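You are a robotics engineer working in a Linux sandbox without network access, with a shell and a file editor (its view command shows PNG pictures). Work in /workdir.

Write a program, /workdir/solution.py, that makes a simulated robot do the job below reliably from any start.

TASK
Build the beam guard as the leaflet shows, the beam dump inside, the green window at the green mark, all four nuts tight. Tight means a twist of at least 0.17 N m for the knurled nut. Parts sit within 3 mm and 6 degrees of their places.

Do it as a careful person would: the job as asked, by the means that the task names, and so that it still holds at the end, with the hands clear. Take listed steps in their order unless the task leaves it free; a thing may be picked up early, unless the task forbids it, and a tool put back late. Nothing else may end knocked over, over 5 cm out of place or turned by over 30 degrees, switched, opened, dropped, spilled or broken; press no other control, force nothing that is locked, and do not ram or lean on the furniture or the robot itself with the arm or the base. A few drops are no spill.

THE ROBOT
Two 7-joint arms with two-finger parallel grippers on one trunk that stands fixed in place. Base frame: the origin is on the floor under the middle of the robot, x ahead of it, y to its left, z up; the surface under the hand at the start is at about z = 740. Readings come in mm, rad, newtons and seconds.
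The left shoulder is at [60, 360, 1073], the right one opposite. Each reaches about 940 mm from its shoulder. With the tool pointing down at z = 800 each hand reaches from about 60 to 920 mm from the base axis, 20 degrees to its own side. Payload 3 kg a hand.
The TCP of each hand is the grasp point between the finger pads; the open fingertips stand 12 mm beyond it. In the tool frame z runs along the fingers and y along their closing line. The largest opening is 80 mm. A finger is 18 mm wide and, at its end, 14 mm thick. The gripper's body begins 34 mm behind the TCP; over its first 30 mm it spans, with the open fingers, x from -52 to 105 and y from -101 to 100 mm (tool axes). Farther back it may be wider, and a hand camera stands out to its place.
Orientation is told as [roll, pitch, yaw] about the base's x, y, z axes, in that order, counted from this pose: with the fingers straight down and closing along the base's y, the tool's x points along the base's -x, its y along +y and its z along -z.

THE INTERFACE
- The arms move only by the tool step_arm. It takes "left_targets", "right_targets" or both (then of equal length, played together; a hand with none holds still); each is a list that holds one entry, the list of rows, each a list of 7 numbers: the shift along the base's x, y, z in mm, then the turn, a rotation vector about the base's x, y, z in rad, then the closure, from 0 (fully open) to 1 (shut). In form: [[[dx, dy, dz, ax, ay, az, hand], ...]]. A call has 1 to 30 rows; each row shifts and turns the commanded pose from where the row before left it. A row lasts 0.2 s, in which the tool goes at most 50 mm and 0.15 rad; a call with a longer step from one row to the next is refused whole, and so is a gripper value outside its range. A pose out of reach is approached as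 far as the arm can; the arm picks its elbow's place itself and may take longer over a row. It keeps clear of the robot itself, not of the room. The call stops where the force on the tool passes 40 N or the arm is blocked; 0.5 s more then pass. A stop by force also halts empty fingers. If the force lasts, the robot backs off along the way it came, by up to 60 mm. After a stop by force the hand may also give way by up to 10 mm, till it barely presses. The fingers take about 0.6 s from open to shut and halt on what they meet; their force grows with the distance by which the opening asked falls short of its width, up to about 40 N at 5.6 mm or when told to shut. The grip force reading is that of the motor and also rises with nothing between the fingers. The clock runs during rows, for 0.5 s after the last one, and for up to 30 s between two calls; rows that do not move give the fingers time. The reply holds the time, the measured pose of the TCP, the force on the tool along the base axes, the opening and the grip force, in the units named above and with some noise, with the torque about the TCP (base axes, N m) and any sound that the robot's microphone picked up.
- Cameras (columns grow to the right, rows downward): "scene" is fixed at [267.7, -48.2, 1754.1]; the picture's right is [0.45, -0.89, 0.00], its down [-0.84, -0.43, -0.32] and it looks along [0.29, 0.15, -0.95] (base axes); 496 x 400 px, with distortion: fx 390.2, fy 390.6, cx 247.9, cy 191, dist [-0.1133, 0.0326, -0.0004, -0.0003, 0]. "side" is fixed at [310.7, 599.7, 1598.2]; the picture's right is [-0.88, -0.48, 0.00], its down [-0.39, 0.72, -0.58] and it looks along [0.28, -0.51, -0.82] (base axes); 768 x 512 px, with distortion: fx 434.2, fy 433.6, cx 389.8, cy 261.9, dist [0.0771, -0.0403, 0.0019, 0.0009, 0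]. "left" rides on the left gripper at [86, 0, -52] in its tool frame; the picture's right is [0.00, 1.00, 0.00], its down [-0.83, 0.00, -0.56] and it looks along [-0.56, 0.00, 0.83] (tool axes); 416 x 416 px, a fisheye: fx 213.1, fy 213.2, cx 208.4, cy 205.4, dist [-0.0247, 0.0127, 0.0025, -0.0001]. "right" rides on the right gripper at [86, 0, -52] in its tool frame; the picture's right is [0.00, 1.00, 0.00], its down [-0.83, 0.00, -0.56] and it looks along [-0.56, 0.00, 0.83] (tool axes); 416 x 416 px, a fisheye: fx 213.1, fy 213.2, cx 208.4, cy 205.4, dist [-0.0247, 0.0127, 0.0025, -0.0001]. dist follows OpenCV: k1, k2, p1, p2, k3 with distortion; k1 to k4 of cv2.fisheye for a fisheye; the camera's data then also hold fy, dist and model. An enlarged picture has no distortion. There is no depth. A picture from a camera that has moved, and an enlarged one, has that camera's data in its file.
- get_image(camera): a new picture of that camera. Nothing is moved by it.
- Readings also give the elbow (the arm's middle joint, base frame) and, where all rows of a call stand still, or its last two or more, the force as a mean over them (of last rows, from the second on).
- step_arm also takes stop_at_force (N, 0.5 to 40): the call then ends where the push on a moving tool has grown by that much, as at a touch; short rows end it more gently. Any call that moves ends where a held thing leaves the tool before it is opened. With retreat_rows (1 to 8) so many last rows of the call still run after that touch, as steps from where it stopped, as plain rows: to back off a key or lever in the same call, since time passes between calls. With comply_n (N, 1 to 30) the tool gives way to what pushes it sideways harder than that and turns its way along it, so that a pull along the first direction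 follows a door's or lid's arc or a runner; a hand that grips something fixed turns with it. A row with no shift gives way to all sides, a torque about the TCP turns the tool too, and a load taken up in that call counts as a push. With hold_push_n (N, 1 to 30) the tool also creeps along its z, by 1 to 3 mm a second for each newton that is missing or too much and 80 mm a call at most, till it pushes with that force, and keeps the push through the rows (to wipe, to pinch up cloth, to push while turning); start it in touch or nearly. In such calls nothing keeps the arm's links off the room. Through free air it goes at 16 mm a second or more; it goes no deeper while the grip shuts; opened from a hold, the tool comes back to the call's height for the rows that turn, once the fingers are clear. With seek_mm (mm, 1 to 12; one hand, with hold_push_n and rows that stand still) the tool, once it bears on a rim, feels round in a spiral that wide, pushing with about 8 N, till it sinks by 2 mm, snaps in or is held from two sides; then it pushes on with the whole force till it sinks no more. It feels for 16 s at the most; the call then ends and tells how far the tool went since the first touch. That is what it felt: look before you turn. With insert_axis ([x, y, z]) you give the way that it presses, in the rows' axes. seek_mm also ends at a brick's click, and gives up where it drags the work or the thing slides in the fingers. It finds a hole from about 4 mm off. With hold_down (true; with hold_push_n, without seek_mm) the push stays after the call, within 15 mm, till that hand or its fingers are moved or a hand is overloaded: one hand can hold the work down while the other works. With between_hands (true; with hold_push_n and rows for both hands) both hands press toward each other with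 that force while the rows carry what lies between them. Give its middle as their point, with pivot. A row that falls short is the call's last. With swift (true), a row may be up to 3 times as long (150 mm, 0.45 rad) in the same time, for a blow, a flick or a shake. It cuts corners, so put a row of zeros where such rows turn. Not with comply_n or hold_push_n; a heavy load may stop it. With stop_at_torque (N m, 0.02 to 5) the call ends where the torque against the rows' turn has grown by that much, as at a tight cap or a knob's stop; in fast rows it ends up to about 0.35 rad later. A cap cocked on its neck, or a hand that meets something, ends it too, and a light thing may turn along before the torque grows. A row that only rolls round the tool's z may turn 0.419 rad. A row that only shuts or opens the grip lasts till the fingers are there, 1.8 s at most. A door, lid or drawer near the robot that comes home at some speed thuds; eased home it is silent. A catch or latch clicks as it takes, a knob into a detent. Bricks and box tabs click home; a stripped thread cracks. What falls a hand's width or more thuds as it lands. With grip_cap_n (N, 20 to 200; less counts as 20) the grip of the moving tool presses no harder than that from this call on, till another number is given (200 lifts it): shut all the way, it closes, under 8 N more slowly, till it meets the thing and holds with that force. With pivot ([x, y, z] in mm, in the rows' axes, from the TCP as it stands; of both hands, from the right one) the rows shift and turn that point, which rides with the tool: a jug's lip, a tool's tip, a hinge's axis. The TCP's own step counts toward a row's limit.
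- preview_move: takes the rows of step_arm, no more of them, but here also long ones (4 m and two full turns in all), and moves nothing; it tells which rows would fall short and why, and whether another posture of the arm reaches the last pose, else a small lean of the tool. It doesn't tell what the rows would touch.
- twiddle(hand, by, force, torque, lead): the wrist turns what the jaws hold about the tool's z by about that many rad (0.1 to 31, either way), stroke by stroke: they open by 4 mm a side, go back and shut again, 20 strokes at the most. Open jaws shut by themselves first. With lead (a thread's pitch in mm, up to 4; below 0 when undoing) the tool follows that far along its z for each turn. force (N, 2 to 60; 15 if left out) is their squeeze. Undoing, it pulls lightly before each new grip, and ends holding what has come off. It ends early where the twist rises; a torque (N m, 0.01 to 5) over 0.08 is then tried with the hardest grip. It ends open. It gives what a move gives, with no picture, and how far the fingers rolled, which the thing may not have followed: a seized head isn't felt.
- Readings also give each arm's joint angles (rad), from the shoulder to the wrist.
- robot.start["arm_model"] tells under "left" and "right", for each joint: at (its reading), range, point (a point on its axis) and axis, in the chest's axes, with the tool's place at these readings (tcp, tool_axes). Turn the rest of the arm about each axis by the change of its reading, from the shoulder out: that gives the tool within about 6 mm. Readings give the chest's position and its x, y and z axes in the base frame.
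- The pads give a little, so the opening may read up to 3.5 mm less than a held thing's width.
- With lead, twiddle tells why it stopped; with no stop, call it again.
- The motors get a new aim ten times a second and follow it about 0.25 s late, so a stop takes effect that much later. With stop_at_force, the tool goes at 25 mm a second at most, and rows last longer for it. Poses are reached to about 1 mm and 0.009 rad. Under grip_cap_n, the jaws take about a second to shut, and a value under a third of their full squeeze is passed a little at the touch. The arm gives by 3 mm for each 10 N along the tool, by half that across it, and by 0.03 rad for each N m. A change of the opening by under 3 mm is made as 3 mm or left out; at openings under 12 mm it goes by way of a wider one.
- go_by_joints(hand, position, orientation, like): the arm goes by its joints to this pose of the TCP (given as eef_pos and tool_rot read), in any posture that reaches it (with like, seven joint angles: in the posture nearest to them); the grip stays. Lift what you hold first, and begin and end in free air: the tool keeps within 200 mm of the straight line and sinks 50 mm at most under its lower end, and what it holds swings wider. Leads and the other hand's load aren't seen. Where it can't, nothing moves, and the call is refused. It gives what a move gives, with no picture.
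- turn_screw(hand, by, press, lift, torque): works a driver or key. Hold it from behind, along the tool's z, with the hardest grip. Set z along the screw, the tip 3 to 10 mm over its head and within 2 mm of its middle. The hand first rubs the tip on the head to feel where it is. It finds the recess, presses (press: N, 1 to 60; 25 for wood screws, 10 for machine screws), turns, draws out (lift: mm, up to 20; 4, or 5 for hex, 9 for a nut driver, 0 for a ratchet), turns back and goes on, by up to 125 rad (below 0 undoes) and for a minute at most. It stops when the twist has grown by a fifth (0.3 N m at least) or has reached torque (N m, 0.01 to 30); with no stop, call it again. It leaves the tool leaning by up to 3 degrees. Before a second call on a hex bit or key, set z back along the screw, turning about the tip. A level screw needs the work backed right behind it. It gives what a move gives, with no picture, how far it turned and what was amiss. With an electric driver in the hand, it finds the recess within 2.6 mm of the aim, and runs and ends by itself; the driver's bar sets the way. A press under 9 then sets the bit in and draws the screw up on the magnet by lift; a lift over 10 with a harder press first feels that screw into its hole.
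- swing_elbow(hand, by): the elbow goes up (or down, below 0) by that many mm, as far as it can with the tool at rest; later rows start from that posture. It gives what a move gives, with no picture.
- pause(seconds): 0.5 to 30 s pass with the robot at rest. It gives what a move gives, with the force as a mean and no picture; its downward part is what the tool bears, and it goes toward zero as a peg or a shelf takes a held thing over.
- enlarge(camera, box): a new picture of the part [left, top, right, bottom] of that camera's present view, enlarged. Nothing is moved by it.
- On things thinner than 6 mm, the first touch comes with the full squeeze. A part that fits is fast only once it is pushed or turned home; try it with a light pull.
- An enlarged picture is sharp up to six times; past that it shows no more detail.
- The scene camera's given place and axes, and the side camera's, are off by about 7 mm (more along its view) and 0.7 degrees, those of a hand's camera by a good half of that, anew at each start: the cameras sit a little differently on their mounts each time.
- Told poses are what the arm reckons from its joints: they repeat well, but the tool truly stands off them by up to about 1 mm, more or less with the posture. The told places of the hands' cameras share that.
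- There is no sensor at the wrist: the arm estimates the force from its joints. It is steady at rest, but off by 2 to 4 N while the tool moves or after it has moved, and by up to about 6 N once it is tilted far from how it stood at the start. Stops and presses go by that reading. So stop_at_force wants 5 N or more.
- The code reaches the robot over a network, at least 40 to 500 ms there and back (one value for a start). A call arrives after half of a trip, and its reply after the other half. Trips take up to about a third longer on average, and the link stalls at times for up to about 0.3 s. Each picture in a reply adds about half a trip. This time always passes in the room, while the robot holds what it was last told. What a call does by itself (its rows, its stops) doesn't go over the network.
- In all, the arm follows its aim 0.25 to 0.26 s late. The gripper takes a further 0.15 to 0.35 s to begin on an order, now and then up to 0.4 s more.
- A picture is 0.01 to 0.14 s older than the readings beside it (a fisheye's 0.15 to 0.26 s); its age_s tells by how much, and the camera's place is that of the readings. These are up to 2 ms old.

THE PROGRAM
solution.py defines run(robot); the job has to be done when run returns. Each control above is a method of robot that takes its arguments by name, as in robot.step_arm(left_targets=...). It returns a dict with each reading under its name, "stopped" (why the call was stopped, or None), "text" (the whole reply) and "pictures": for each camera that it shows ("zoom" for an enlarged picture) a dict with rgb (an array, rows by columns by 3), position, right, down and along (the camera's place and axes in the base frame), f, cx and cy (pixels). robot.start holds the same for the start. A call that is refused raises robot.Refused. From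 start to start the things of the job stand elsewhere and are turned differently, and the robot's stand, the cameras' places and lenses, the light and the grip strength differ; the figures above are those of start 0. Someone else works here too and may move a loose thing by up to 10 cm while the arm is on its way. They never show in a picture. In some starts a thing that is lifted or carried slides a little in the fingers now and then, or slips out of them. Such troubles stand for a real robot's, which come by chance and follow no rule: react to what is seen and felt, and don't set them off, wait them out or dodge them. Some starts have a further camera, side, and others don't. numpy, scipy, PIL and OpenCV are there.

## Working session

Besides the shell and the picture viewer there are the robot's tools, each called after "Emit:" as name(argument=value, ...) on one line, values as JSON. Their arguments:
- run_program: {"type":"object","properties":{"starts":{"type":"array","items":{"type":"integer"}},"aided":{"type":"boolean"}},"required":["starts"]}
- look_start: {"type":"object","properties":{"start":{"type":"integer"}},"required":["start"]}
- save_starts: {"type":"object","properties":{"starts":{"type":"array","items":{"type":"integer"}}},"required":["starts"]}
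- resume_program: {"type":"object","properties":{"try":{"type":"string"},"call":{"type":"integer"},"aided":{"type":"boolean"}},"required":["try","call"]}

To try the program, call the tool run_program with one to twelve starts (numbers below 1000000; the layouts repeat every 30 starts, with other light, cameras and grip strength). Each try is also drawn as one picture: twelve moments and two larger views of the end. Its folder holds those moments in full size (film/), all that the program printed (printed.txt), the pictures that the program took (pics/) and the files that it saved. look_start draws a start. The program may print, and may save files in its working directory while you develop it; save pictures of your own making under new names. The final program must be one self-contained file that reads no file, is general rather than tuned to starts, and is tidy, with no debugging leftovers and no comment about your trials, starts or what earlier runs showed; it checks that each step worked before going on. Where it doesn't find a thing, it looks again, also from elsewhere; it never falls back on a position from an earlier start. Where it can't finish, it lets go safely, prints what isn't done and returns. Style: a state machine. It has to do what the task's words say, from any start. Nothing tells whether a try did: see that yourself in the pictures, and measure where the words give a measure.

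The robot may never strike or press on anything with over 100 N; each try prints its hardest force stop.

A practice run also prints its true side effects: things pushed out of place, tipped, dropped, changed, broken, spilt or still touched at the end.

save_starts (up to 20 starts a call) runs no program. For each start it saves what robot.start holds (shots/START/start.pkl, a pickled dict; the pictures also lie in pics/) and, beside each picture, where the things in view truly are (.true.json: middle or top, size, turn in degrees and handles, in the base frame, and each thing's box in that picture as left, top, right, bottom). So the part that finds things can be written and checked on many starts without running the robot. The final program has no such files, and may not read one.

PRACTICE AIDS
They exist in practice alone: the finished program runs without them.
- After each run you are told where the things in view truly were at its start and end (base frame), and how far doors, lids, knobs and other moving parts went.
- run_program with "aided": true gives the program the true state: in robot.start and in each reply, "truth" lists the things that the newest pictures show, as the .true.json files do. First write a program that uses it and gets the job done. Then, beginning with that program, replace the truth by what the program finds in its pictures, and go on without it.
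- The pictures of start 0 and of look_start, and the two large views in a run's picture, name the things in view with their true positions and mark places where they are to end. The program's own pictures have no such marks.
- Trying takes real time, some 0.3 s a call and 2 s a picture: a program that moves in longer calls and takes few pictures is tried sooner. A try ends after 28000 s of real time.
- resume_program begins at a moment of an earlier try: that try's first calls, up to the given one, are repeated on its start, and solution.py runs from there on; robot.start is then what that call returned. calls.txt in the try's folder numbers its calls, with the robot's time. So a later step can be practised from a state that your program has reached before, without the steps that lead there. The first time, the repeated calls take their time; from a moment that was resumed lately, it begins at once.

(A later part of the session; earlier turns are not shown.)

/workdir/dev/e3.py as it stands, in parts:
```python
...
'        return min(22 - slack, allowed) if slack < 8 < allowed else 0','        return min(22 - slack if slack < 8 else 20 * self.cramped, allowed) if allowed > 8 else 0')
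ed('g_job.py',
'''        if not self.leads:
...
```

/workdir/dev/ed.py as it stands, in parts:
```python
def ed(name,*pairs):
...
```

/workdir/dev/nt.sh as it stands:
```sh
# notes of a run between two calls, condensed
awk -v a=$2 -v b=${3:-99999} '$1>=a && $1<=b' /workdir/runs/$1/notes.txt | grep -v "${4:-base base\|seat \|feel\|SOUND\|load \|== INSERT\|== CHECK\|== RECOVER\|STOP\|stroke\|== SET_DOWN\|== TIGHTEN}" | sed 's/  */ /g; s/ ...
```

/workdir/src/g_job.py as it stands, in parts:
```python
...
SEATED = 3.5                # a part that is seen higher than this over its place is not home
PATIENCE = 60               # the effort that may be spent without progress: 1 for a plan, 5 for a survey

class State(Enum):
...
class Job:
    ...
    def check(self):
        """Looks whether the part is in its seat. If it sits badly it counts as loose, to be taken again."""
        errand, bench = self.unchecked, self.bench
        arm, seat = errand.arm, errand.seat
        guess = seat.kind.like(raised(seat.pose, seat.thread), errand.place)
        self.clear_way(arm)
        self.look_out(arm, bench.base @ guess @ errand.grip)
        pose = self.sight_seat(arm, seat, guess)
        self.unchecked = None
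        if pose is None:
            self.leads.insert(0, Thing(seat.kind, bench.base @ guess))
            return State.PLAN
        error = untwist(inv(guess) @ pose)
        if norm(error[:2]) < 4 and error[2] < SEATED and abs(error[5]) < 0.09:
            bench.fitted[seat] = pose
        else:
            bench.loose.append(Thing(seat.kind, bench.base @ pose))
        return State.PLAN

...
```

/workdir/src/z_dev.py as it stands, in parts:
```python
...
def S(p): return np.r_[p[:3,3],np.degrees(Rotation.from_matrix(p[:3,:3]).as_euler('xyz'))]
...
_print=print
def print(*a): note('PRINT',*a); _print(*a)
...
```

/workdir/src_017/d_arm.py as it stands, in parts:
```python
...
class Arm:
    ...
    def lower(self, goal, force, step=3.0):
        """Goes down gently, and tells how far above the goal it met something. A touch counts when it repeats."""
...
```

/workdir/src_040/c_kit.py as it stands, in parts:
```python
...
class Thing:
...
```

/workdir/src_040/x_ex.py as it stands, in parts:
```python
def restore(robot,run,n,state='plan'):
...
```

Emit:
run_program(starts=[357,358,359,360,361,362,363,364,365,366,367,368])

```text
start 357: the program ran to its end; ended at 1504 s after 947 calls; force stops 0; side effects: none; picture: runs/045_start357/film.png
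truly, at the start (base frame, mm): guard base middle [557.0, 20.0, 809.0], turned -90.0 degrees; beam dump middle [709.0, 58.0, 758.0], turned -59.0 degrees; guard panel middle [658.0, -230.0, 798.0], turned -100.0 degrees; guard panel middle [533.0, -209.0, 798.0], turned -100.0 degrees; guard panel middle [616.0, -223.0, 798.0], turned -100.0 degrees; laser window middle [575.0, -216.0, 798.0], turned -100.0 degrees; slotted post middle [441.0, -307.0, 795.0], turned -127.0 degrees; slotted post middle [345.0, -91.0, 795.0], turned 58.0 degrees; slotted post middle [393.0, -170.0, 795.0], turned 11.0 degrees; slotted post middle [692.0, 184.0, 795.0], turned 145.0 degrees; guard roof middle [521.0, 264.0, 755.0], turned -9.0 degrees; knurled nut middle [364.0, 185.0, 747.0], turned -65.0 degrees; knurled nut middle [450.0, 137.0, 747.0], turned -2.0 degrees; knurled nut middle [353.0, 47.0, 747.0], turned 39.0 degrees; knurled nut middle [441.0, -109.0, 747.0], turned 65.0 degrees; end stop middle [567.0, -380.0, 767.0], turned 0.0 degrees
truly, at the end (base frame, mm): guard base middle [557.0, 20.0, 809.0], turned -91.0 degrees; beam dump middle [558.0, 19.0, 766.0], turned 90.0 degrees; guard panel middle [559.0, 82.0, 806.0], turned 179.0 degrees; guard panel middle [557.0, -43.0, 806.0], turned 180.0 degrees; guard panel middle [620.0, 18.0, 806.0], turned -91.0 degrees; laser window middle [496.0, 20.0, 806.0], turned -91.0 degrees; slotted post middle [619.0, -43.0, 804.0], turned 179.0 degrees; slotted post middle [620.0, 81.0, 804.0], turned 90.0 degrees; slotted post middle [496.0, 82.0, 804.0], turned -180.0 degrees; slotted post middle [495.0, -42.0, 804.0], turned -90.0 degrees; guard roof middle [558.0, 19.0, 874.0], turned -91.0 degrees; knurled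 nut middle [495.0, -42.0, 871.0], turned -80.0 degrees; knurled nut middle [496.0, 82.0, 871.0], turned 112.0 degrees; knurled nut middle [619.0, -43.0, 871.0], turned -86.0 degrees; knurled nut middle [620.0, 81.0, 871.0], turned 61.0 degrees; spacer sleeve middle [390.0, -570.0, 761.0], turned -90.0 degrees
The nut stops 7 mm over its place.
The beam guard is built and its nuts are tight.

start 358: the program ran to its end; ended at 1630 s after 984 calls; force stops 0; side effects: none; picture: runs/045_start358/film.png
truly, at the start (base frame, mm): guard base middle [549.0, -42.0, 809.0], turned 86.0 degrees; beam dump middle [543.0, 95.0, 758.0], turned -89.0 degrees; guard panel middle [650.0, -233.0, 798.0], turned -84.0 degrees; guard panel middle [525.0, -246.0, 798.0], turned -84.0 degrees; guard panel middle [609.0, -237.0, 798.0], turned -84.0 degrees; laser window middle [567.0, -241.0, 798.0], turned -84.0 degrees; slotted post middle [415.0, -271.0, 795.0], turned 76.0 degrees; slotted post middle [356.0, -283.0, 795.0], turned -98.0 degrees; slotted post middle [399.0, -362.0, 795.0], turned 48.0 degrees; slotted post middle [621.0, 265.0, 795.0], turned 141.0 degrees; guard roof middle [494.0, 219.0, 755.0], turned -178.0 degrees; knurled nut middle [286.0, 131.0, 747.0], turned 169.0 degrees; knurled nut middle [309.0, -34.0, 747.0], turned 58.0 degrees; knurled nut middle [408.0, -69.0, 755.0], turned -88.0 degrees; knurled nut middle [342.0, -140.0, 747.0], turned 65.0 degrees; end stop middle [517.0, -430.0, 767.0], turned 0.0 degrees
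truly, at the end (base frame, mm): guard base middle [548.0, -42.0, 809.0], turned 85.0 degrees; beam dump middle [549.0, -42.0, 766.0], turned -78.0 degrees; guard panel middle [544.0, -103.0, 806.0], turned 175.0 degrees; guard panel middle [554.0, 20.0, 806.0], turned 175.0 degrees; guard panel middle [487.0, -38.0, 806.0], turned -95.0 degrees; laser window middle [611.0, -47.0, 806.0], turned -95.0 degrees; slotted post middle [615.0, 15.0, 804.0], turned 175.0 degrees; slotted post middle [482.0, -99.0, 804.0], turned 176.0 degrees; slotted post middle [605.0, -108.0, 804.0], turned -4.0 degrees; slotted post middle [492.0, 25.0, 804.0], turned -94.0 degrees; guard roof middle [549.0, -42.0, 874.0], turned 85.0 degrees; knurled nut middle [605.0, -109.0, 871.0], turned -56.0 degrees; knurled nut middle [492.0, 25.0, 871.0], turned 92.0 degrees; knurled nut middle [615.0, 15.0, 871.0], turned 171.0 degrees; knurled nut middle [482.0, -99.0, 871.0], turned 127.0 degrees; spacer sleeve middle [340.0, -580.0, 761.0], turned -90.0 degrees
INSERT: the post has slipped out
The beam guard is built and its nuts are tight.

start 359: the program ran to its end; ended at 1724 s after 1077 calls; force stops 0; side effects: none; picture: runs/045_start359/film.png
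truly, at the start (base frame, mm): guard base middle [611.0, -95.0, 809.0], turned -99.0 degrees; beam dump middle [667.0, 69.0, 758.0], turned 105.0 degrees; guard panel middle [703.0, -315.0, 798.0], turned -94.0 degrees; guard panel middle [577.0, -306.0, 798.0], turned -94.0 degrees; guard panel middle [661.0, -312.0, 798.0], turned -94.0 degrees; laser window middle [619.0, -309.0, 798.0], turned -94.0 degrees; slotted post middle [444.0, -289.0, 795.0], turned -172.0 degrees; slotted post middle [618.0, -419.0, 795.0], turned -30.0 degrees; slotted post middle [449.0, -370.0, 795.0], turned -142.0 degrees; slotted post middle [701.0, 130.0, 795.0], turned 56.0 degrees; guard roof middle [524.0, 126.0, 755.0], turned -1.0 degrees; knurled nut middle [394.0, 74.0, 747.0], turned -168.0 degrees; knurled nut middle [458.0, -83.0, 755.0], turned -113.0 degrees; knurled nut middle [391.0, -79.0, 747.0], turned 175.0 degrees; knurled nut middle [473.0, -238.0, 747.0], turned 136.0 degrees; end stop middle [617.0, -480.0, 767.0], turned 0.0 degrees
truly, at the end (base frame, mm): guard base middle [612.0, -95.0, 809.0], turned -100.0 degrees; beam dump middle [612.0, -95.0, 766.0], turned 155.0 degrees; guard panel middle [623.0, -34.0, 806.0], turned -10.0 degrees; guard panel middle [674.0, -107.0, 806.0], turned -100.0 degrees; guard panel middle [602.0, -157.0, 806.0], turned 170.0 degrees; laser window middle [550.0, -85.0, 806.0], turned -100.0 degrees; slotted post middle [684.0, -45.0, 804.0], turned -99.0 degrees; slotted post middle [540.0, -146.0, 804.0], turned 80.0 degrees; slotted post middle [663.0, -167.0, 804.0], turned -10.0 degrees; slotted post middle [561.0, -24.0, 804.0], turned -9.0 degrees; guard roof middle [612.0, -95.0, 874.0], turned -10.0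 degrees; knurled nut middle [662.0, -167.0, 871.0], turned 37.0 degrees; knurled nut middle [683.0, -45.0, 871.0], turned 44.0 degrees; knurled nut middle [561.0, -24.0, 871.0], turned 137.0 degrees; knurled nut middle [540.0, -146.0, 871.0], turned 144.0 degrees; spacer sleeve middle [440.0, -630.0, 761.0], turned -90.0 degrees
The roof is not where it was seen.
The nut stops 8 mm over its place.
The nut stops 9 mm over its place.
The nut stops 10 mm over its place.
The nut stops 10 mm over its place.
The nut stops 11 mm over its place.
The nut stops 10 mm over its place.
The beam guard is built and its nuts are tight.

start 360: the program ran to its end; ended at 1377 s after 948 calls; force stops 0; side effects: none; picture: runs/045_start360/film.png
truly, at the start (base frame, mm): guard base middle [590.0, 39.0, 809.0], turned -87.0 degrees; beam dump middle [663.0, 267.0, 758.0], turned -107.0 degrees; guard panel middle [660.0, -135.0, 798.0], turned -90.0 degrees; guard panel middle [534.0, -135.0, 798.0], turned -90.0 degrees; guard panel middle [618.0, -135.0, 798.0], turned -90.0 degrees; laser window middle [576.0, -135.0, 798.0], turned -90.0 degrees; slotted post middle [633.0, -252.0, 795.0], turned -58.0 degrees; slotted post middle [390.0, -141.0, 795.0], turned -40.0 degrees; slotted post middle [455.0, -65.0, 795.0], turned 148.0 degrees; slotted post middle [751.0, 254.0, 795.0], turned -40.0 degrees; guard roof middle [416.0, 331.0, 755.0], turned 18.0 degrees; knurled nut middle [337.0, 162.0, 747.0], turned -78.0 degrees; knurled nut middle [445.0, 121.0, 755.0], turned -97.0 degrees; knurled nut middle [363.0, 37.0, 747.0], turned 69.0 degrees; knurled nut middle [368.0, -51.0, 747.0], turned 153.0 degrees; panel rack middle [597.0,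 -135.0, 753.0], turned -90.0 degrees
truly, at the end (base frame, mm): guard base middle [589.0, 39.0, 809.0], turned -87.0 degrees; beam dump middle [590.0, 39.0, 766.0], turned 106.0 degrees; guard panel middle [586.0, 101.0, 806.0], turned -177.0 degrees; guard panel middle [593.0, -23.0, 806.0], turned -177.0 degrees; guard panel middle [652.0, 42.0, 806.0], turned -87.0 degrees; laser window middle [527.0, 34.0, 806.0], turned -87.0 degrees; slotted post middle [531.0, -26.0, 804.0], turned -177.0 degrees; slotted post middle [648.0, 104.0, 804.0], turned 4.0 degrees; slotted post middle [655.0, -19.0, 804.0], turned 93.0 degrees; slotted post middle [524.0, 98.0, 804.0], turned 3.0 degrees; guard roof middle [589.0, 39.0, 874.0], turned 3.0 degrees; knurled nut middle [655.0, -19.0, 871.0], turned 142.0 degrees; knurled nut middle [648.0, 104.0, 871.0], turned 103.0 degrees; knurled nut middle [531.0, -26.0, 871.0], turned -48.0 degrees; knurled nut middle [524.0, 98.0, 871.0], turned 66.0 degrees; clamp bar middle [436.0, -600.0, 761.0], turned -90.0 degrees
The nut stops 9 mm over its place.
The nut stops 8 mm over its place.
The beam guard is built and its nuts are tight.

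start 361: the program ran to its end; ended at 1767 s after 1008 calls; force stops 0; side effects: none; picture: runs/045_start361/film.png
truly, at the start (base frame, mm): guard base middle [506.0, -127.0, 809.0], turned -91.0 degrees; beam dump middle [631.0, 82.0, 758.0], turned 163.0 degrees; guard panel middle [632.0, -300.0, 798.0], turned -89.0 degrees; guard panel middle [506.0, -303.0, 798.0], turned -89.0 degrees; guard panel middle [590.0, -301.0, 798.0], turned -89.0 degrees; laser window middle [548.0, -302.0, 798.0], turned -89.0 degrees; slotted post middle [414.0, -382.0, 795.0], turned -10.0 degrees; slotted post middle [477.0, -458.0, 795.0], turned 121.0 degrees; slotted post middle [441.0, -285.0, 795.0], turned 16.0 degrees; slotted post middle [659.0, 4.0, 795.0], turned -173.0 degrees; guard roof middle [427.0, 93.0, 755.0], turned -52.0 degrees; knurled nut middle [381.0, -61.0, 747.0], turned -158.0 degrees; knurled nut middle [316.0, -58.0, 747.0], turned 151.0 degrees; knurled nut middle [289.0, -169.0, 747.0], turned 169.0 degrees; knurled nut middle [361.0, -312.0, 755.0], turned -9.0 degrees; guard leaflet middle [807.0, -99.0, 873.0], turned -91.0 degrees
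truly, at the end (base frame, mm): guard base middle [506.0, -126.0, 809.0], turned -91.0 degrees; beam dump middle [506.0, -126.0, 766.0], turned 99.0 degrees; guard panel middle [506.0, -188.0, 806.0], turned 178.0 degrees; guard panel middle [507.0, -64.0, 806.0], turned -1.0 degrees; guard panel middle [569.0, -127.0, 806.0], turned -91.0 degrees; laser window middle [444.0, -123.0, 806.0], turned -91.0 degrees; slotted post middle [569.0, -65.0, 804.0], turned -90.0 degrees; slotted post middle [446.0, -63.0, 804.0], turned 179.0 degrees; slotted post middle [443.0, -186.0, 804.0], turned 90.0 degrees; slotted post middle [567.0, -189.0, 804.0], turned 179.0 degrees; guard roof middle [506.0, -126.0, 874.0], turned -1.0 degrees; knurled nut middle [567.0, -189.0, 871.0], turned -115.0 degrees; knurled nut middle [445.0, -63.0, 871.0], turned 72.0 degrees; knurled nut middle [569.0, -65.0, 871.0], turned 122.0 degrees; knurled nut middle [443.0, -187.0, 871.0], turned -153.0 degrees; vee block middle [463.0, -577.0, 762.0], turned 0.0 degrees
PICK: the beam dump has slipped out
The nut stops 8 mm over its place.
The beam guard is built and its nuts are tight.

start 362: the program ran to its end; ended at 1764 s after 1071 calls; force stops 0; side effects: none; picture: runs/045_start362/film.png
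truly, at the start (base frame, mm): guard base middle [546.0, 67.0, 809.0], turned -86.0 degrees; beam dump middle [596.0, 378.0, 758.0], turned 13.0 degrees; guard panel middle [617.0, -178.0, 798.0], turned -93.0 degrees; guard panel middle [491.0, -172.0, 798.0], turned -93.0 degrees; guard panel middle [575.0, -176.0, 798.0], turned -93.0 degrees; laser window middle [533.0, -174.0, 798.0], turned -93.0 degrees; slotted post middle [340.0, 47.0, 795.0], turned -19.0 degrees; slotted post middle [430.0, -171.0, 795.0], turned -29.0 degrees; slotted post middle [380.0, -51.0, 795.0], turned -3.0 degrees; slotted post middle [663.0, 276.0, 795.0], turned -102.0 degrees; guard roof middle [446.0, 297.0, 755.0], turned 91.0 degrees; knurled nut middle [426.0, 160.0, 751.0], turned -168.0 degrees; knurled nut middle [412.0, 91.0, 755.0], turned -90.0 degrees; knurled nut middle [412.0, 49.0, 755.0], turned -90.0 degrees; knurled nut middle [412.0, 7.0, 755.0], turned -90.0 degrees; scrap tray middle [617.0, 500.0, 752.0], turned -90.0 degrees
truly, at the end (base frame, mm): guard base middle [546.0, 67.0, 809.0], turned -86.0 degrees; beam dump middle [547.0, 67.0, 766.0], turned -149.0 degrees; guard panel middle [551.0, 4.0, 806.0], turned 4.0 degrees; guard panel middle [608.0, 70.0, 806.0], turned -86.0 degrees; guard panel middle [542.0, 129.0, 806.0], turned 4.0 degrees; laser window middle [484.0, 63.0, 806.0], turned -86.0 degrees; slotted post middle [489.0, 0.0, 804.0], turned 4.0 degrees; slotted post middle [613.0, 9.0, 804.0], turned -176.0 degrees; slotted post middle [480.0, 124.0, 804.0], turned -176.0 degrees; slotted post middle [604.0, 133.0, 804.0], turned 3.0 degrees; guard roof middle [547.0, 67.0, 874.0], turned 4.0 degrees; knurled nut middle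 [480.0, 124.0, 871.0], turned 163.0 degrees; knurled nut middle [604.0, 133.0, 871.0], turned -130.0 degrees; knurled nut middle [489.0, 1.0, 871.0], turned -96.0 degrees; knurled nut middle [612.0, 9.0, 871.0], turned 60.0 degrees; clamp bar middle [436.0, -600.0, 761.0], turned -90.0 degrees
The nut stops 8 mm over its place.
The beam guard is built and its nuts are tight.

start 363: the program ran to its end; ended at 1566 s after 984 calls; force stops 0; side effects: none; picture: runs/045_start363/film.png
truly, at the start (base frame, mm): guard base middle [634.0, -49.0, 809.0], turned -84.0 degrees; beam dump middle [648.0, 205.0, 758.0], turned 81.0 degrees; guard panel middle [729.0, -252.0, 798.0], turned -86.0 degrees; guard panel middle [603.0, -260.0, 798.0], turned -86.0 degrees; guard panel middle [687.0, -255.0, 798.0], turned -86.0 degrees; laser window middle [645.0, -258.0, 798.0], turned -86.0 degrees; slotted post middle [458.0, -290.0, 795.0], turned 85.0 degrees; slotted post middle [631.0, -363.0, 795.0], turned -74.0 degrees; slotted post middle [430.0, -155.0, 795.0], turned 20.0 degrees; slotted post middle [754.0, 302.0, 795.0], turned 3.0 degrees; guard roof middle [487.0, 202.0, 755.0], turned -49.0 degrees; knurled nut middle [390.0, 28.0, 747.0], turned -59.0 degrees; knurled nut middle [494.0, 1.0, 755.0], turned -97.0 degrees; knurled nut middle [387.0, -32.0, 747.0], turned 155.0 degrees; knurled nut middle [410.0, -103.0, 747.0], turned 160.0 degrees; panel rack middle [666.0, -256.0, 753.0], turned -86.0 degrees
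truly, at the end (base frame, mm): guard base middle [634.0, -49.0, 809.0], turned -84.0 degrees; beam dump middle [634.0, -49.0, 766.0], turned 56.0 degrees; guard panel middle [628.0, 13.0, 806.0], turned -174.0 degrees; guard panel middle [641.0, -111.0, 806.0], turned -174.0 degrees; guard panel middle [695.0, -42.0, 806.0], turned -84.0 degrees; laser window middle [572.0, -55.0, 806.0], turned -85.0 degrees; slotted post middle [702.0, -105.0, 804.0], turned 97.0 degrees; slotted post middle [579.0, -117.0, 804.0], turned -174.0 degrees; slotted post middle [566.0, 6.0, 804.0], turned -174.0 degrees; slotted post middle [690.0, 19.0, 804.0], turned 6.0 degrees; guard roof middle [634.0, -48.0, 874.0], turned 96.0 degrees; knurled nut middle [702.0, -105.0, 871.0], turned -115.0 degrees; knurled nut middle [578.0, -117.0, 871.0], turned -117.0 degrees; knurled nut middle [689.0, 19.0, 871.0], turned 122.0 degrees; knurled nut middle [566.0, 6.0, 871.0], turned 148.0 degrees; spacer sleeve middle [440.0, -580.0, 761.0], turned -90.0 degrees
The roof is not where it was seen.
The beam guard is built and its nuts are tight.

start 364: the program ran to its end; ended at 1419 s after 912 calls; force stops 0; side effects: none; picture: runs/045_start364/film.png
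truly, at the start (base frame, mm): guard base middle [693.0, -34.0, 809.0], turned -68.0 degrees; beam dump middle [785.0, 122.0, 758.0], turned -101.0 degrees; guard panel middle [744.0, -241.0, 798.0], turned -92.0 degrees; guard panel middle [618.0, -238.0, 798.0], turned -92.0 degrees; guard panel middle [702.0, -240.0, 798.0], turned -92.0 degrees; laser window middle [660.0, -239.0, 798.0], turned -92.0 degrees; slotted post middle [457.0, -203.0, 795.0], turned -59.0 degrees; slotted post middle [517.0, -369.0, 795.0], turned 105.0 degrees; slotted post middle [731.0, -355.0, 795.0], turned 51.0 degrees; slotted post middle [759.0, 195.0, 795.0], turned 172.0 degrees; guard roof middle [584.0, 204.0, 755.0], turned -118.0 degrees; knurled nut middle [426.0, 140.0, 747.0], turned 123.0 degrees; knurled nut middle [462.0, 22.0, 747.0], turned 174.0 degrees; knurled nut middle [450.0, -62.0, 747.0], turned 124.0 degrees; knurled nut middle [543.0, -197.0, 747.0], turned -41.0 degrees; end stop middle [667.0, -430.0, 767.0], turned 0.0 degrees
truly, at the end (base frame, mm): guard base middle [692.0, -34.0, 809.0], turned -69.0 degrees; beam dump middle [692.0, -33.0, 766.0], turned 26.0 degrees; guard panel middle [670.0, 25.0, 806.0], turned -159.0 degrees; guard panel middle [716.0, -91.0, 806.0], turned -159.0 degrees; guard panel middle [749.0, -9.0, 806.0], turned -68.0 degrees; laser window middle [635.0, -56.0, 806.0], turned -68.0 degrees; slotted post middle [612.0, 1.0, 804.0], turned -158.0 degrees; slotted post middle [658.0, -114.0, 804.0], turned 112.0 degrees; slotted post middle [773.0, -69.0, 804.0], turned 22.0 degrees; slotted post middle [728.0, 47.0, 804.0], turned -160.0 degrees; guard roof middle [692.0, -35.0, 874.0], turned -69.0 degrees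; knurled nut middle [612.0, 1.0, 871.0], turned 24.0 degrees; knurled nut middle [773.0, -69.0, 871.0], turned 59.0 degrees; knurled nut middle [728.0, 46.0, 871.0], turned 113.0 degrees; knurled nut middle [657.0, -114.0, 871.0], turned 47.0 degrees; spacer sleeve middle [490.0, -580.0, 761.0], turned -90.0 degrees
The beam guard is built and its nuts are tight.

start 365: the program ran to its end; ended at 1562 s after 947 calls; force stops 0; side effects: none; picture: runs/045_start365/film.png
truly, at the start (base frame, mm): guard base middle [616.0, -64.0, 809.0], turned -93.0 degrees; beam dump middle [701.0, 108.0, 758.0], turned 129.0 degrees; guard panel middle [702.0, -280.0, 798.0], turned -102.0 degrees; guard panel middle [578.0, -254.0, 798.0], turned -102.0 degrees; guard panel middle [661.0, -272.0, 798.0], turned -102.0 degrees; laser window middle [619.0, -263.0, 798.0], turned -102.0 degrees; slotted post middle [502.0, -412.0, 795.0], turned -85.0 degrees; slotted post middle [796.0, -371.0, 795.0], turned -75.0 degrees; slotted post middle [443.0, -293.0, 795.0], turned 157.0 degrees; slotted post middle [704.0, 189.0, 795.0], turned -120.0 degrees; guard roof middle [548.0, 159.0, 755.0], turned 86.0 degrees; knurled nut middle [461.0, 20.0, 755.0], turned 107.0 degrees; knurled nut middle [381.0, -181.0, 747.0], turned 52.0 degrees; knurled nut middle [440.0, -50.0, 755.0], turned 38.0 degrees; knurled nut middle [473.0, -165.0, 747.0], turned -69.0 degrees; vee block middle [563.0, -527.0, 762.0], turned 0.0 degrees
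truly, at the end (base frame, mm): guard base middle [615.0, -64.0, 809.0], turned -93.0 degrees; beam dump middle [615.0, -64.0, 766.0], turned -99.0 degrees; guard panel middle [619.0, -1.0, 806.0], turned 177.0 degrees; guard panel middle [612.0, -126.0, 806.0], turned 177.0 degrees; guard panel middle [678.0, -67.0, 806.0], turned -93.0 degrees; laser window middle [553.0, -60.0, 806.0], turned -94.0 degrees; slotted post middle [550.0, -122.0, 804.0], turned -94.0 degrees; slotted post middle [680.0, -5.0, 804.0], turned -94.0 degrees; slotted post middle [674.0, -129.0, 804.0], turned 87.0 degrees; slotted post middle [557.0, 2.0, 804.0], turned -2.0 degrees; guard roof middle [615.0, -64.0, 874.0], turned -3.0 degrees; knurled nut middle [681.0, -5.0, 871.0], turned -68.0 degrees; knurled nut middle [557.0, 2.0, 871.0], turned 6.0 degrees; knurled nut middle [674.0, -129.0, 871.0], turned 29.0 degrees; knurled nut middle [550.0, -122.0, 871.0], turned -44.0 degrees; spacer sleeve middle [440.0, -630.0, 761.0], turned -90.0 degrees
PICK: the blue panel has slipped out
The beam guard is built and its nuts are tight.

start 366: the program ran to its end; ended at 1474 s after 921 calls; force stops 0; side effects: none; picture: runs/045_start366/film.png
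truly, at the start (base frame, mm): guard base middle [615.0, 62.0, 809.0], turned 9.0 degrees; beam dump middle [616.0, 215.0, 758.0], turned -137.0 degrees; guard panel middle [696.0, -145.0, 798.0], turned -99.0 degrees; guard panel middle [571.0, -127.0, 798.0], turned -99.0 degrees; guard panel middle [654.0, -139.0, 798.0], turned -99.0 degrees; laser window middle [613.0, -133.0, 798.0], turned -99.0 degrees; slotted post middle [595.0, -258.0, 795.0], turned -123.0 degrees; slotted post middle [433.0, -142.0, 795.0], turned 0.0 degrees; slotted post middle [397.0, -57.0, 795.0], turned 75.0 degrees; slotted post middle [716.0, 230.0, 795.0], turned 54.0 degrees; guard roof middle [463.0, 367.0, 755.0], turned 104.0 degrees; knurled nut middle [434.0, 187.0, 747.0], turned -91.0 degrees; knurled nut middle [470.0, 8.0, 755.0], turned -98.0 degrees; knurled nut middle [433.0, 104.0, 747.0], turned 25.0 degrees; knurled nut middle [458.0, -75.0, 755.0], turned -98.0 degrees; end stop middle [617.0, -330.0, 767.0], turned 0.0 degrees
truly, at the end (base frame, mm): guard base middle [616.0, 63.0, 809.0], turned 9.0 degrees; beam dump middle [616.0, 63.0, 766.0], turned -113.0 degrees; guard panel middle [607.0, 124.0, 806.0], turned -171.0 degrees; guard panel middle [554.0, 54.0, 806.0], turned -81.0 degrees; guard panel middle [677.0, 73.0, 806.0], turned -81.0 degrees; laser window middle [626.0, 2.0, 806.0], turned -171.0 degrees; slotted post middle [686.0, 11.0, 804.0], turned -172.0 degrees; slotted post middle [564.0, -8.0, 804.0], turned -80.0 degrees; slotted post middle [545.0, 114.0, 804.0], turned 98.0 degrees; slotted post middle [667.0, 134.0, 804.0], turned 99.0 degrees; guard roof middle [616.0, 63.0, 874.0], turned -171.0 degrees; knurled nut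 middle [564.0, -8.0, 871.0], turned 159.0 degrees; knurled nut middle [686.0, 11.0, 871.0], turned 134.0 degrees; knurled nut middle [545.0, 115.0, 871.0], turned -102.0 degrees; knurled nut middle [667.0, 134.0, 871.0], turned -111.0 degrees; thick washer middle [440.0, -560.0, 757.0], turned -90.0 degrees
The beam guard is built and its nuts are tight.

start 367: the program ran to its end; ended at 2148 s after 1127 calls; force stops 0; side effects: none; picture: runs/045_start367/film.png
truly, at the start (base frame, mm): guard base middle [581.0, -114.0, 809.0], turned -90.0 degrees; beam dump middle [627.0, 50.0, 758.0], turned 37.0 degrees; guard panel middle [610.0, -285.0, 798.0], turned -90.0 degrees; guard panel middle [484.0, -285.0, 798.0], turned -90.0 degrees; guard panel middle [568.0, -285.0, 798.0], turned -90.0 degrees; laser window middle [526.0, -285.0, 798.0], turned -90.0 degrees; slotted post middle [396.0, -303.0, 795.0], turned 173.0 degrees; slotted post middle [431.0, -6.0, 795.0], turned 41.0 degrees; slotted post middle [454.0, -401.0, 795.0], turned 44.0 degrees; slotted post middle [556.0, 18.0, 795.0], turned -114.0 degrees; guard roof middle [439.0, 165.0, 755.0], turned -70.0 degrees; knurled nut middle [288.0, 12.0, 747.0], turned -32.0 degrees; knurled nut middle [309.0, -46.0, 747.0], turned 165.0 degrees; knurled nut middle [370.0, -240.0, 756.0], turned 177.0 degrees; knurled nut middle [443.0, -105.0, 747.0], turned -92.0 degrees; end stop middle [517.0, -480.0, 767.0], turned 0.0 degrees
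truly, at the end (base frame, mm): guard base middle [580.0, -114.0, 809.0], turned -90.0 degrees; beam dump middle [581.0, -114.0, 766.0], turned 52.0 degrees; guard panel middle [582.0, -51.0, 806.0], turned -180.0 degrees; guard panel middle [642.0, -113.0, 806.0], turned -90.0 degrees; guard panel middle [581.0, -175.0, 806.0], turned -180.0 degrees; laser window middle [518.0, -114.0, 806.0], turned -90.0 degrees; slotted post middle [642.0, -51.0, 804.0], turned 180.0 degrees; slotted post middle [518.0, -52.0, 804.0], turned 92.0 degrees; slotted post middle [518.0, -176.0, 804.0], turned -178.0 degrees; slotted post middle [642.0, -175.0, 804.0], turned -179.0 degrees; guard roof middle [581.0, -114.0, 874.0], turned -90.0 degrees; knurled nut middle [519.0, -176.0, 871.0], turned 145.0 degrees; knurled nut middle [518.0, -52.0, 871.0], turned 166.0 degrees; knurled nut middle [642.0, -51.0, 871.0], turned 95.0 degrees; knurled nut middle [643.0, -175.0, 871.0], turned -73.0 degrees; vee block middle [463.0, -569.0, 762.0], turned 0.0 degrees
INSERT: the post has slipped out
The post stops 18 mm over its place.
The roof is not where it was seen.
PICK: the roof has slipped out
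The nut stops 7 mm over its place.
The beam guard is built and its nuts are tight.

start 368: the program ran to its end; ended at 1484 s after 952 calls; force stops 0; side effects: none; picture: runs/045_start368/film.png
truly, at the start (base frame, mm): guard base middle [653.0, 9.0, 809.0], turned 15.0 degrees; beam dump middle [670.0, 167.0, 758.0], turned -116.0 degrees; guard panel middle [720.0, -211.0, 798.0], turned -88.0 degrees; guard panel middle [595.0, -216.0, 798.0], turned -88.0 degrees; guard panel middle [679.0, -213.0, 798.0], turned -88.0 degrees; laser window middle [637.0, -214.0, 798.0], turned -88.0 degrees; slotted post middle [402.0, 174.0, 795.0], turned -147.0 degrees; slotted post middle [530.0, -185.0, 795.0], turned -19.0 degrees; slotted post middle [450.0, -192.0, 795.0], turned 5.0 degrees; slotted post middle [742.0, 287.0, 795.0], turned -56.0 degrees; guard roof middle [483.0, 335.0, 755.0], turned -76.0 degrees; knurled nut middle [483.0, 183.0, 747.0], turned -2.0 degrees; knurled nut middle [382.0, 44.0, 747.0], turned -77.0 degrees; knurled nut middle [512.0, -50.0, 747.0], turned 76.0 degrees; knurled nut middle [401.0, -79.0, 747.0], turned -23.0 degrees; panel rack middle [658.0, -214.0, 753.0], turned -88.0 degrees
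truly, at the end (base frame, mm): guard base middle [652.0, 10.0, 809.0], turned 16.0 degrees; beam dump middle [652.0, 10.0, 766.0], turned -25.0 degrees; guard panel middle [635.0, 69.0, 806.0], turned 16.0 degrees; guard panel middle [593.0, -7.0, 806.0], turned -75.0 degrees; guard panel middle [712.0, 27.0, 806.0], turned -74.0 degrees; laser window middle [671.0, -49.0, 806.0], turned -164.0 degrees; slotted post middle [609.0, -67.0, 804.0], turned -75.0 degrees; slotted post middle [729.0, -33.0, 804.0], turned 106.0 degrees; slotted post middle [695.0, 86.0, 804.0], turned -165.0 degrees; slotted post middle [576.0, 53.0, 804.0], turned -74.0 degrees; guard roof middle [652.0, 9.0, 874.0], turned -165.0 degrees; knurled nut middle [609.0, -67.0, 871.0], turned -9.0 degrees; knurled nut middle [695.0, 86.0, 871.0], turned -102.0 degrees; knurled nut middle [728.0, -33.0, 871.0], turned -55.0 degrees; knurled nut middle [576.0, 53.0, 871.0], turned -48.0 degrees; spacer sleeve middle [440.0, -570.0, 761.0], turned -90.0 degrees
The roof is not where it was seen.
The beam guard is built and its nuts are tight.
```

```bash
cd /workdir; cat dev/t48.py | head -30; cd dev; python3 t48.py 042 044 045 2>&1 | tail -20; cd ..; grep -n "nut stops" runs/045_start359/notes.txt
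```

```text
import re,glob,numpy as np,collections,sys
D=collections.defaultdict(list)
nom={'dump':30,'post':105,'anel':104,'ndow':104,'roof':136,'nut':130}
for f in sorted(sum([glob.glob(f'/workdir/runs/{r}_*/notes.txt') for r in sys.argv[1:]],[])):
    st=None;k=0
    for l in open(f):
        m=re.match(r'\d+ \d+ == (\w+)',l)
        if m: st=m.group(1);k=0
        m=re.match(r'\d+ \d+\s+seat\s+(\w+) ([\d.]+) \[(.*?)\]',l)
        if m:
            v=list(map(float,m.group(3).split())); k+=1; n=m.group(1)
            e=np.hypot(*[min(abs(abs(x)-62),abs(x)) for x in v[:2]])
            if st=='CHECK': D[n].append((v[2]-nom[n],e,float(m.group(2)),f[14:25]))
            elif k==2: D['tight'].append((v[2]-124,e,float(m.group(2)),f[14:25]))
for n,v in D.items():
    a=np.array([x[:3] for x in v]); print(n,len(v),'z',np.percentile(a[:,0],[0,2,50,90,98,100]).round(1),'xy',np.percentile(a[:,1],[50,98,100]).round(1),'sup',np.percentile(a[:,2],[0,2,50]).round(2),[ (round(x[0],1),x[3]) for x in sorted(v)[-3:]])
dump 36 z [-1.1 -0.7  0.5  1.2  1.4  1.5] xy [0.5 1.  1.1] sup [0.9  0.9  0.94] [(1.2, '045_start35'), (1.4, '042_start34'), (1.5, '042_start34')]
post 147 z [-6.3 -0.7  0.4  1.   1.4  2.5] xy [0.4 0.9 1.4] sup [0.14 0.65 0.89] [(1.4, '045_start36'), (1.6, '042_start33'), (2.5, '044_start35')]
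anel 107 z [-3.3 -1.6 -0.3  0.5  1.   2.4] xy [0.7 2.  2.5] sup [0.7  0.71 0.85] [(1.0, '042_start33'), (1.5, '045_start36'), (2.4, '044_start34')]
ndow 35 z [-2.5 -2.3 -0.8 -0.   0.7  1.1] xy [0.7 2.2 2.5] sup [0.68 0.69 0.81] [(0.2, '042_start33'), (0.5, '045_start36'), (1.1, '042_start33')]
roof 35 z [-1.9 -1.9 -1.5 -1.  -0.7 -0.6] xy [0.6 1.2 1.4] sup [0.64 0.65 0.71] [(-0.9, '044_start34'), (-0.8, '044_start35'), (-0.6, '042_start34')]
nut 138 z [-0.4 -0.2  0.9  1.7  2.4  2.6] xy [0.6 2.  2.8] sup [0.73 0.75 0.83] [(2.5, '044_start34'), (2.5, '045_start36'), (2.6, '042_start34')]
tight 274 z [-1.  -0.1  0.8  1.5  1.9  2.6] xy [0.9 2.7 3.1] sup [0.58 0.66 0.74] [(2.1, '045_start35'), (2.4, '044_start34'), (2.6, '045_start35')]
152:486 808 PRINT The nut stops 8 mm over its place.
179:601 995 PRINT The nut stops 9 mm over its place.
182:614 1008 PRINT The nut stops 10 mm over its place.
185:627 1020 PRINT The nut stops 10 mm over its place.
188:642 1036 PRINT The nut stops 11 mm over its place.
191:656 1050 PRINT The nut stops 10 mm over its place.
```

```bash
cd /workdir; ls runs/045_start360 runs/045_start360/film | head -40; ls runs/045_start360/pics | tail -4; ls runs/045_start360/pics | grep -c true; W=170 sh dev/nt.sh 045_start359 585 675 "base base\|== "
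```

```text
runs/045_start360:
calls.txt
film
film.png
fits.pkl
log.pkl
notes.txt
pics
printed.txt
solution.py
states.pkl

runs/045_start360/film:
00_0s.png
01_50s.png
02_113s.png
03_163s.png
04_237s.png
05_333s.png
06_463s.png
07_643s.png
08_888s.png
09_1039s.png
10_1215s.png
11_1377s.png
997_zoom.json
997_zoom.png
998_zoom.json
998_zoom.png
0
585 974 feel 0.0 [0.1 0.6 2]
595 986 load nut 0.69 [0.2 0.06 -0 0 -0 -0]
601 995 feel 12.0 [-0.9 2. 0]
601 995 PRINT The nut stops 9 mm over its place.
609 1000 load nut 0.73 [0.2 0.11 -0 0 -0 -0]
614 1008 feel 12.7 [-0.5 0.5 2]
614 1008 PRINT The nut stops 10 mm over its place.
622 1013 load nut 0.68 [0.2 0.07 -0 0 -0 -0]
627 1020 feel 12.9 [-2.3 1. 2 ]
627 1020 PRINT The nut stops 10 mm over its place.
635 1026 load nut 0.72 [0.2 0.09 0 0 -0 -0]
642 1036 feel 13.7 [-2.4 -0.4 3 ]
642 1036 PRINT The nut stops 11 mm over its place.
650 1041 load nut 0.71 [0.2 0.06 -0 0 -0 -0]
656 1050 feel 13.3 [-1.9 0.5 3]
656 1050 PRINT The nut stops 10 mm over its place.
664 1056 load nut 0.71 [0.2 0.08 -0 0 -0 -0]
669 1064 feel 5.4 [-2.8 0.9 0]
```

```bash
cd /workdir/dev; cat > t81.py <<'E'
import re,glob,numpy as np,sys
R=[]
for f in sorted(sum([glob.glob(f'/workdir/runs/{r}_*/notes.txt') for r in sys.argv[1:]],[])):
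    st=None; load=None; feel=None
    for l in open(f):
        m=re.match(r'\d+ \d+ == (\w+)',l)
        if m: st=m.group(1)
        m=re.match(r'\d+ \d+\s+load\s+(\w+) ([\d.]+) \[(.*?)\]',l)
        if m: load=list(map(float,m.group(3).split()))
        m=re.match(r'\d+ \d+\s+feel ([\d.-]+)',l)
        if m: feel=float(m.group(1))
        m=re.match(r'(\d+) \d+\s+seat\s+(anel|ndow) ([\d.]+) \[(.*?)\]',l)
        if m and st=='CHECK':
            v=list(map(float,m.group(4).split())); along=min(v[:2],key=abs); across=abs(max(v[:2],key=abs))-62
            R.append((abs(along),across,v[2]-104,float(m.group(3)),feel,f[14:26],m.group(1),load))
a=np.array([r[:3] for r in R]); print(len(a),np.percentile(a[:,0],[50,90,98,99.5,100]).round(2),a[:,1].std())
for r in sorted(R,key=lambda r:-r[0])[:12]: print(np.round(r[:5],2),*r[5:])
E
python3 t81.py 025 026 027 028 029 039 040 041 042 044 045
```

```text
519 [0.45 1.25 1.91 2.43 3.29] 0.5059537847414598
[ 3.29 -0.05 -0.06  0.76  0.  ] 029_start196 384 [-26.93, -0.39, -14.65, -0.01, -40.11, 0.01]
[ 2.63 -0.83 -1.16  0.69  0.  ] 039_start301 352 [0.33, 0.04, 5.87, 0.04, 0.11, -0.08]
[ 2.45  0.56 -0.19  0.76  0.  ] 044_start345 591 [-10.47, -0.06, 2.08, -0.11, -11.56, 0.27]
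[ 2.42 -0.66  2.4   0.77  0.  ] 044_start346 348 [-28.92, 0.55, -22.06, -0.1, -48.71, -0.0]
[2.3  0.02 0.27 0.86 4.  ] 040_start318 394 [0.04, -0.08, 7.92, -0.13, 0.18, 0.08]
[ 2.01 -0.13 -1.17  0.87  0.  ] 041_start326 314 [-0.6, -0.25, 6.03, -0.09, 0.12, 0.09]
[ 2.   -0.99 -1.25  0.93  0.  ] 025_start94/ 288 [0.01, 0.13, 5.67, 0.14, -0.28, 0.16]
[ 1.97 -0.35  0.54  0.89  2.5 ] 044_start355 284 [0.17, 0.06, 6.47, -0.06, 0.11, 0.01]
[ 1.97 -0.29 -0.36  0.83  6.  ] 045_start368 357 [-0.12, 0.14, 8.89, 0.12, 0.17, 0.13]
[ 1.94  0.19 -1.4   0.8   0.  ] 045_start367 350 [-0.03, -0.13, 5.44, -0.34, -0.39, 0.12]
[ 1.92  0.78 -0.16  0.87  0.  ] 028_start164 289 [-0.05, -0.23, 3.98, -0.25, -0.0, -0.01]
[ 1.88 -1.13 -3.12  0.73  0.3 ] 025_start97/ 264 [-0.36, -0.04, 3.25, -0.03, 0.26, 0.19]
```

```bash
cd /workdir/dev; python3 - <<'E'
from ed import ed
ed('g_job.py',
'''PATIENCE = 60 ''','''CENTRED, GUIDED = 2.8, 4    # how far beside its place a pane may be seen, and a part that a rod or the pocket keeps there
PATIENCE = 60 ''',
'if norm(error[:2]) < 4 and','if norm(error[:2]) < (CENTRED if seat.kind.rack else GUIDED) and')
E
cat > ../src/v_ex.py <<'E'
def experiment(robot):
    j=restore(robot,'044_start345',591,'plan'); b=j.bench
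    s=list(b.fitted)[-1]; p=b.fitted.pop(s); b.loose.append(Thing(s.kind,b.base@p)); _print(s.kind.name,S(p)); j.arms[0].closure=j.arms[1].closure=0.
    state=State.PLAN
    for _ in range(12):
        try: state=getattr(j,state.name.lower())()
        except Setback as e: print(e); state=State.RECOVER
        _print(state)
        if s in b.fitted: _print(S(b.fitted[s])); break
E
cd ..; sh mk.sh "z_dev.py x_ex.py v_ex.py" 0; awk 'length>128' src/[a-g]_*.py; W=170 sh dev/nt.sh 044_start345 560 595 zzzz
```

```text
564 964 loose ndow 0.75 [544.9 -172.7 856 -3 73]
566 968 feel 0.0 [0.7 -1.6 1]
569 971 loose ndow 0.87 [544.73 -171.92 858 -4 74]
571 976 feel 0.0 [2.2 -1.7 0]
573 979 == INSERT
576 982 base base 0.85 [600.69 -57.5 754 -0 -89]
577 982 load ndow 0.44 [-10.47 -0.06 2 -0 -11 0]
583 997 feel 0.0 [0.2 -2. -0]
585 1000 == CHECK
588 1002 base base 0.89 [600.84 -56.91 753 -0 -89]
591 1005 seat ndow 0.76 [2.45 -62.56 103 -0 0 -0 ]
591 1005 == PICK roof left [491.86 211.21 769.35 -0 -0 -131] -> [600 -56 889 -0 -0 -89] strain 8.2
593 1008 base base 0.85 [600.91 -57.44 754 -0 -89]
```

Emit:
resume_program(try="044_start345", call=591)

```text
start 345: the program ran to its end; ended at 1053 s after 34 calls; force stops 0; side effects: none; picture: runs/046_start345/film.png
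truly, at the start (base frame, mm): guard base middle [600.0, -58.0, 809.0], turned -90.0 degrees; beam dump middle [714.0, 128.0, 758.0], turned -81.0 degrees; guard panel middle [707.0, -245.0, 798.0], turned -92.0 degrees; guard panel middle [581.0, -240.0, 798.0], turned -92.0 degrees; guard panel middle [665.0, -243.0, 798.0], turned -92.0 degrees; laser window middle [623.0, -241.0, 798.0], turned -92.0 degrees; slotted post middle [651.0, 107.0, 795.0], turned 106.0 degrees; slotted post middle [617.0, -356.0, 795.0], turned 58.0 degrees; slotted post middle [889.0, -201.0, 795.0], turned 123.0 degrees; slotted post middle [654.0, 230.0, 795.0], turned 29.0 degrees; guard roof middle [491.0, 211.0, 755.0], turned -42.0 degrees; knurled nut middle [434.0, 39.0, 755.0], turned -167.0 degrees; knurled nut middle [381.0, 3.0, 747.0], turned 59.0 degrees; knurled nut middle [396.0, -61.0, 747.0], turned 180.0 degrees; knurled nut middle [490.0, -175.0, 747.0], turned 175.0 degrees; panel rack middle [644.0, -242.0, 753.0], turned -92.0 degrees
truly, at the end (base frame, mm): guard base middle [601.0, -58.0, 809.0], turned -90.0 degrees; beam dump middle [600.0, -57.0, 766.0], turned -52.0 degrees; guard panel middle [601.0, 5.0, 806.0], turned -180.0 degrees; guard panel middle [601.0, -119.0, 806.0], turned -180.0 degrees; guard panel middle [663.0, -58.0, 806.0], turned -90.0 degrees; laser window middle [539.0, -59.0, 806.0], turned -90.0 degrees; slotted post middle [662.0, 5.0, 804.0], turned 91.0 degrees; slotted post middle [539.0, -120.0, 804.0], turned 1.0 degrees; slotted post middle [663.0, -119.0, 804.0], turned 90.0 degrees; slotted post middle [538.0, 4.0, 804.0], turned 90.0 degrees; guard roof middle [491.0, 211.0, 755.0], turned -42.0 degrees; knurled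 nut middle [434.0, 39.0, 755.0], turned -167.0 degrees; knurled nut middle [381.0, 3.0, 747.0], turned 59.0 degrees; knurled nut middle [396.0, -61.0, 747.0], turned 180.0 degrees; knurled nut middle [439.0, -229.0, 747.0], turned -48.0 degrees; nut board middle [457.0, -37.0, 747.0], turned -85.0 degrees
green window [  2.45 -62.56 103.81  -0.     0.    -0.3 ]
State.PICK
State.INSERT
State.CHECK
State.PLAN
[  0.62 -61.94 103.86  -0.    -0.     0.06]
```

```bash
cd /workdir; mv src/v_ex.py dev/v_ex2.py; sed -i 's/^CENTRED, GUIDED = 2.8, 4 /CENTRED, GUIDED = 2.5, 4 /' src/g_job.py; grep -h "SOUND\|STOP" runs/04[0-5]_*/notes.txt | cut -d' ' -f3- | sed 's/[0-9.]\+/#/g' | sort | uniq -c | sort -rn | head; grep -h "stroke" runs/045_start360/notes.txt | tail -14 | cut -c1-120; cat src/a_geometry.py | head -30; sh mk.sh z_dev.py 0
```

```text
     19 STOP stopped in row # (left hand): the held thing left the tool; the commanded pose is now the measured one
     13 STOP stopped in row # (right hand): the held thing left the tool; the commanded pose is now the measured one
     11 SOUND heard: thud
801 1208    stroke False roll -2.52 q7 -3.129 z 881.9 gap 24.0 grip 39.4 [ 7.1  1.4 -0.6]
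806 1218    stroke False roll -2.52 q7 -3.126 z 881.4 gap 23.7 grip 39.0 [ 2.7  0.5 -0.4]
811 1228    stroke False roll -2.52 q7 -3.135 z 881.1 gap 23.7 grip 39.0 [4.  1.4 0.8]
816 1236    stroke False roll -0.59 q7 -1.346 z 879.7 gap 24.0 grip 39.0 [ 2.9  5.5 -0.3]
821 1244    stroke True roll 2.45 q7 1.45 z 880.5 gap 23.4 grip 38.9 [ 3.4 -0.9 -1.3]
826 1250    stroke True roll 2.25 q7 1.271 z 879.5 gap 23.4 grip 38.6 [-1.6  1.3  1.6]
850 1274    stroke True roll 2.48 q7 1.527 z 880.2 gap 23.7 grip 38.9 [1.2 1.8 1.5]
855 1279    stroke True roll 2.48 q7 1.532 z 880.0 gap 23.7 grip 38.9 [2.6 0.1 0.8]
879 1304    stroke True roll 2.46 q7 1.491 z 879.8 gap 24.0 grip 38.8 [ 1.  -0.3 -0.7]
884 1309    stroke True roll 2.48 q7 1.513 z 879.7 gap 24.0 grip 39.1 [-2.6 -0.6  1.6]
906 1332    stroke True roll 2.26 q7 1.36 z 878.6 gap 23.4 grip 39.2 [3.5 0.9 0.5]
911 1338    stroke True roll 2.41 q7 1.501 z 878.5 gap 24.0 grip 39.5 [-0.7  0.2  0.8]
931 1357    stroke True roll 2.47 q7 1.559 z 879.1 gap 23.7 grip 39.7 [ 0.5 -0.2  0.3]
936 1362    stroke True roll 2.46 q7 1.557 z 879.5 gap 23.7 grip 38.6 [-1.2  1.4 -1.2]
"""Builds the beam guard: dump, posts, panels, window, roof, nuts.

Lengths are in mm, angles in rad. Poses are 4 x 4 matrices with z up: a part's origin is the middle of its top, a hand's
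is its TCP, with the fingers closing along y and the camera on the -x side.
"""
from dataclasses import dataclass
from enum import Enum, auto
from functools import cache
from itertools import groupby, product
from typing import Callable

import cv2
import numpy as np
from numpy.linalg import inv, norm
from scipy import fft, ndimage
from scipy.spatial.transform import Rotation

TABLE = 740.0
QUARTER = np.pi / 2


# ---------------------------------------------------------------- geometry

def frame(x=0.0, y=0.0, z=0.0, yaw=0.0, pitch=0.0, roll=0.0):
    pose = np.eye(4)
    pose[:3, :3] = Rotation.from_euler("xyz", [roll, pitch, yaw]).as_matrix()
    pose[:3, 3] = x, y, z
    return pose
```

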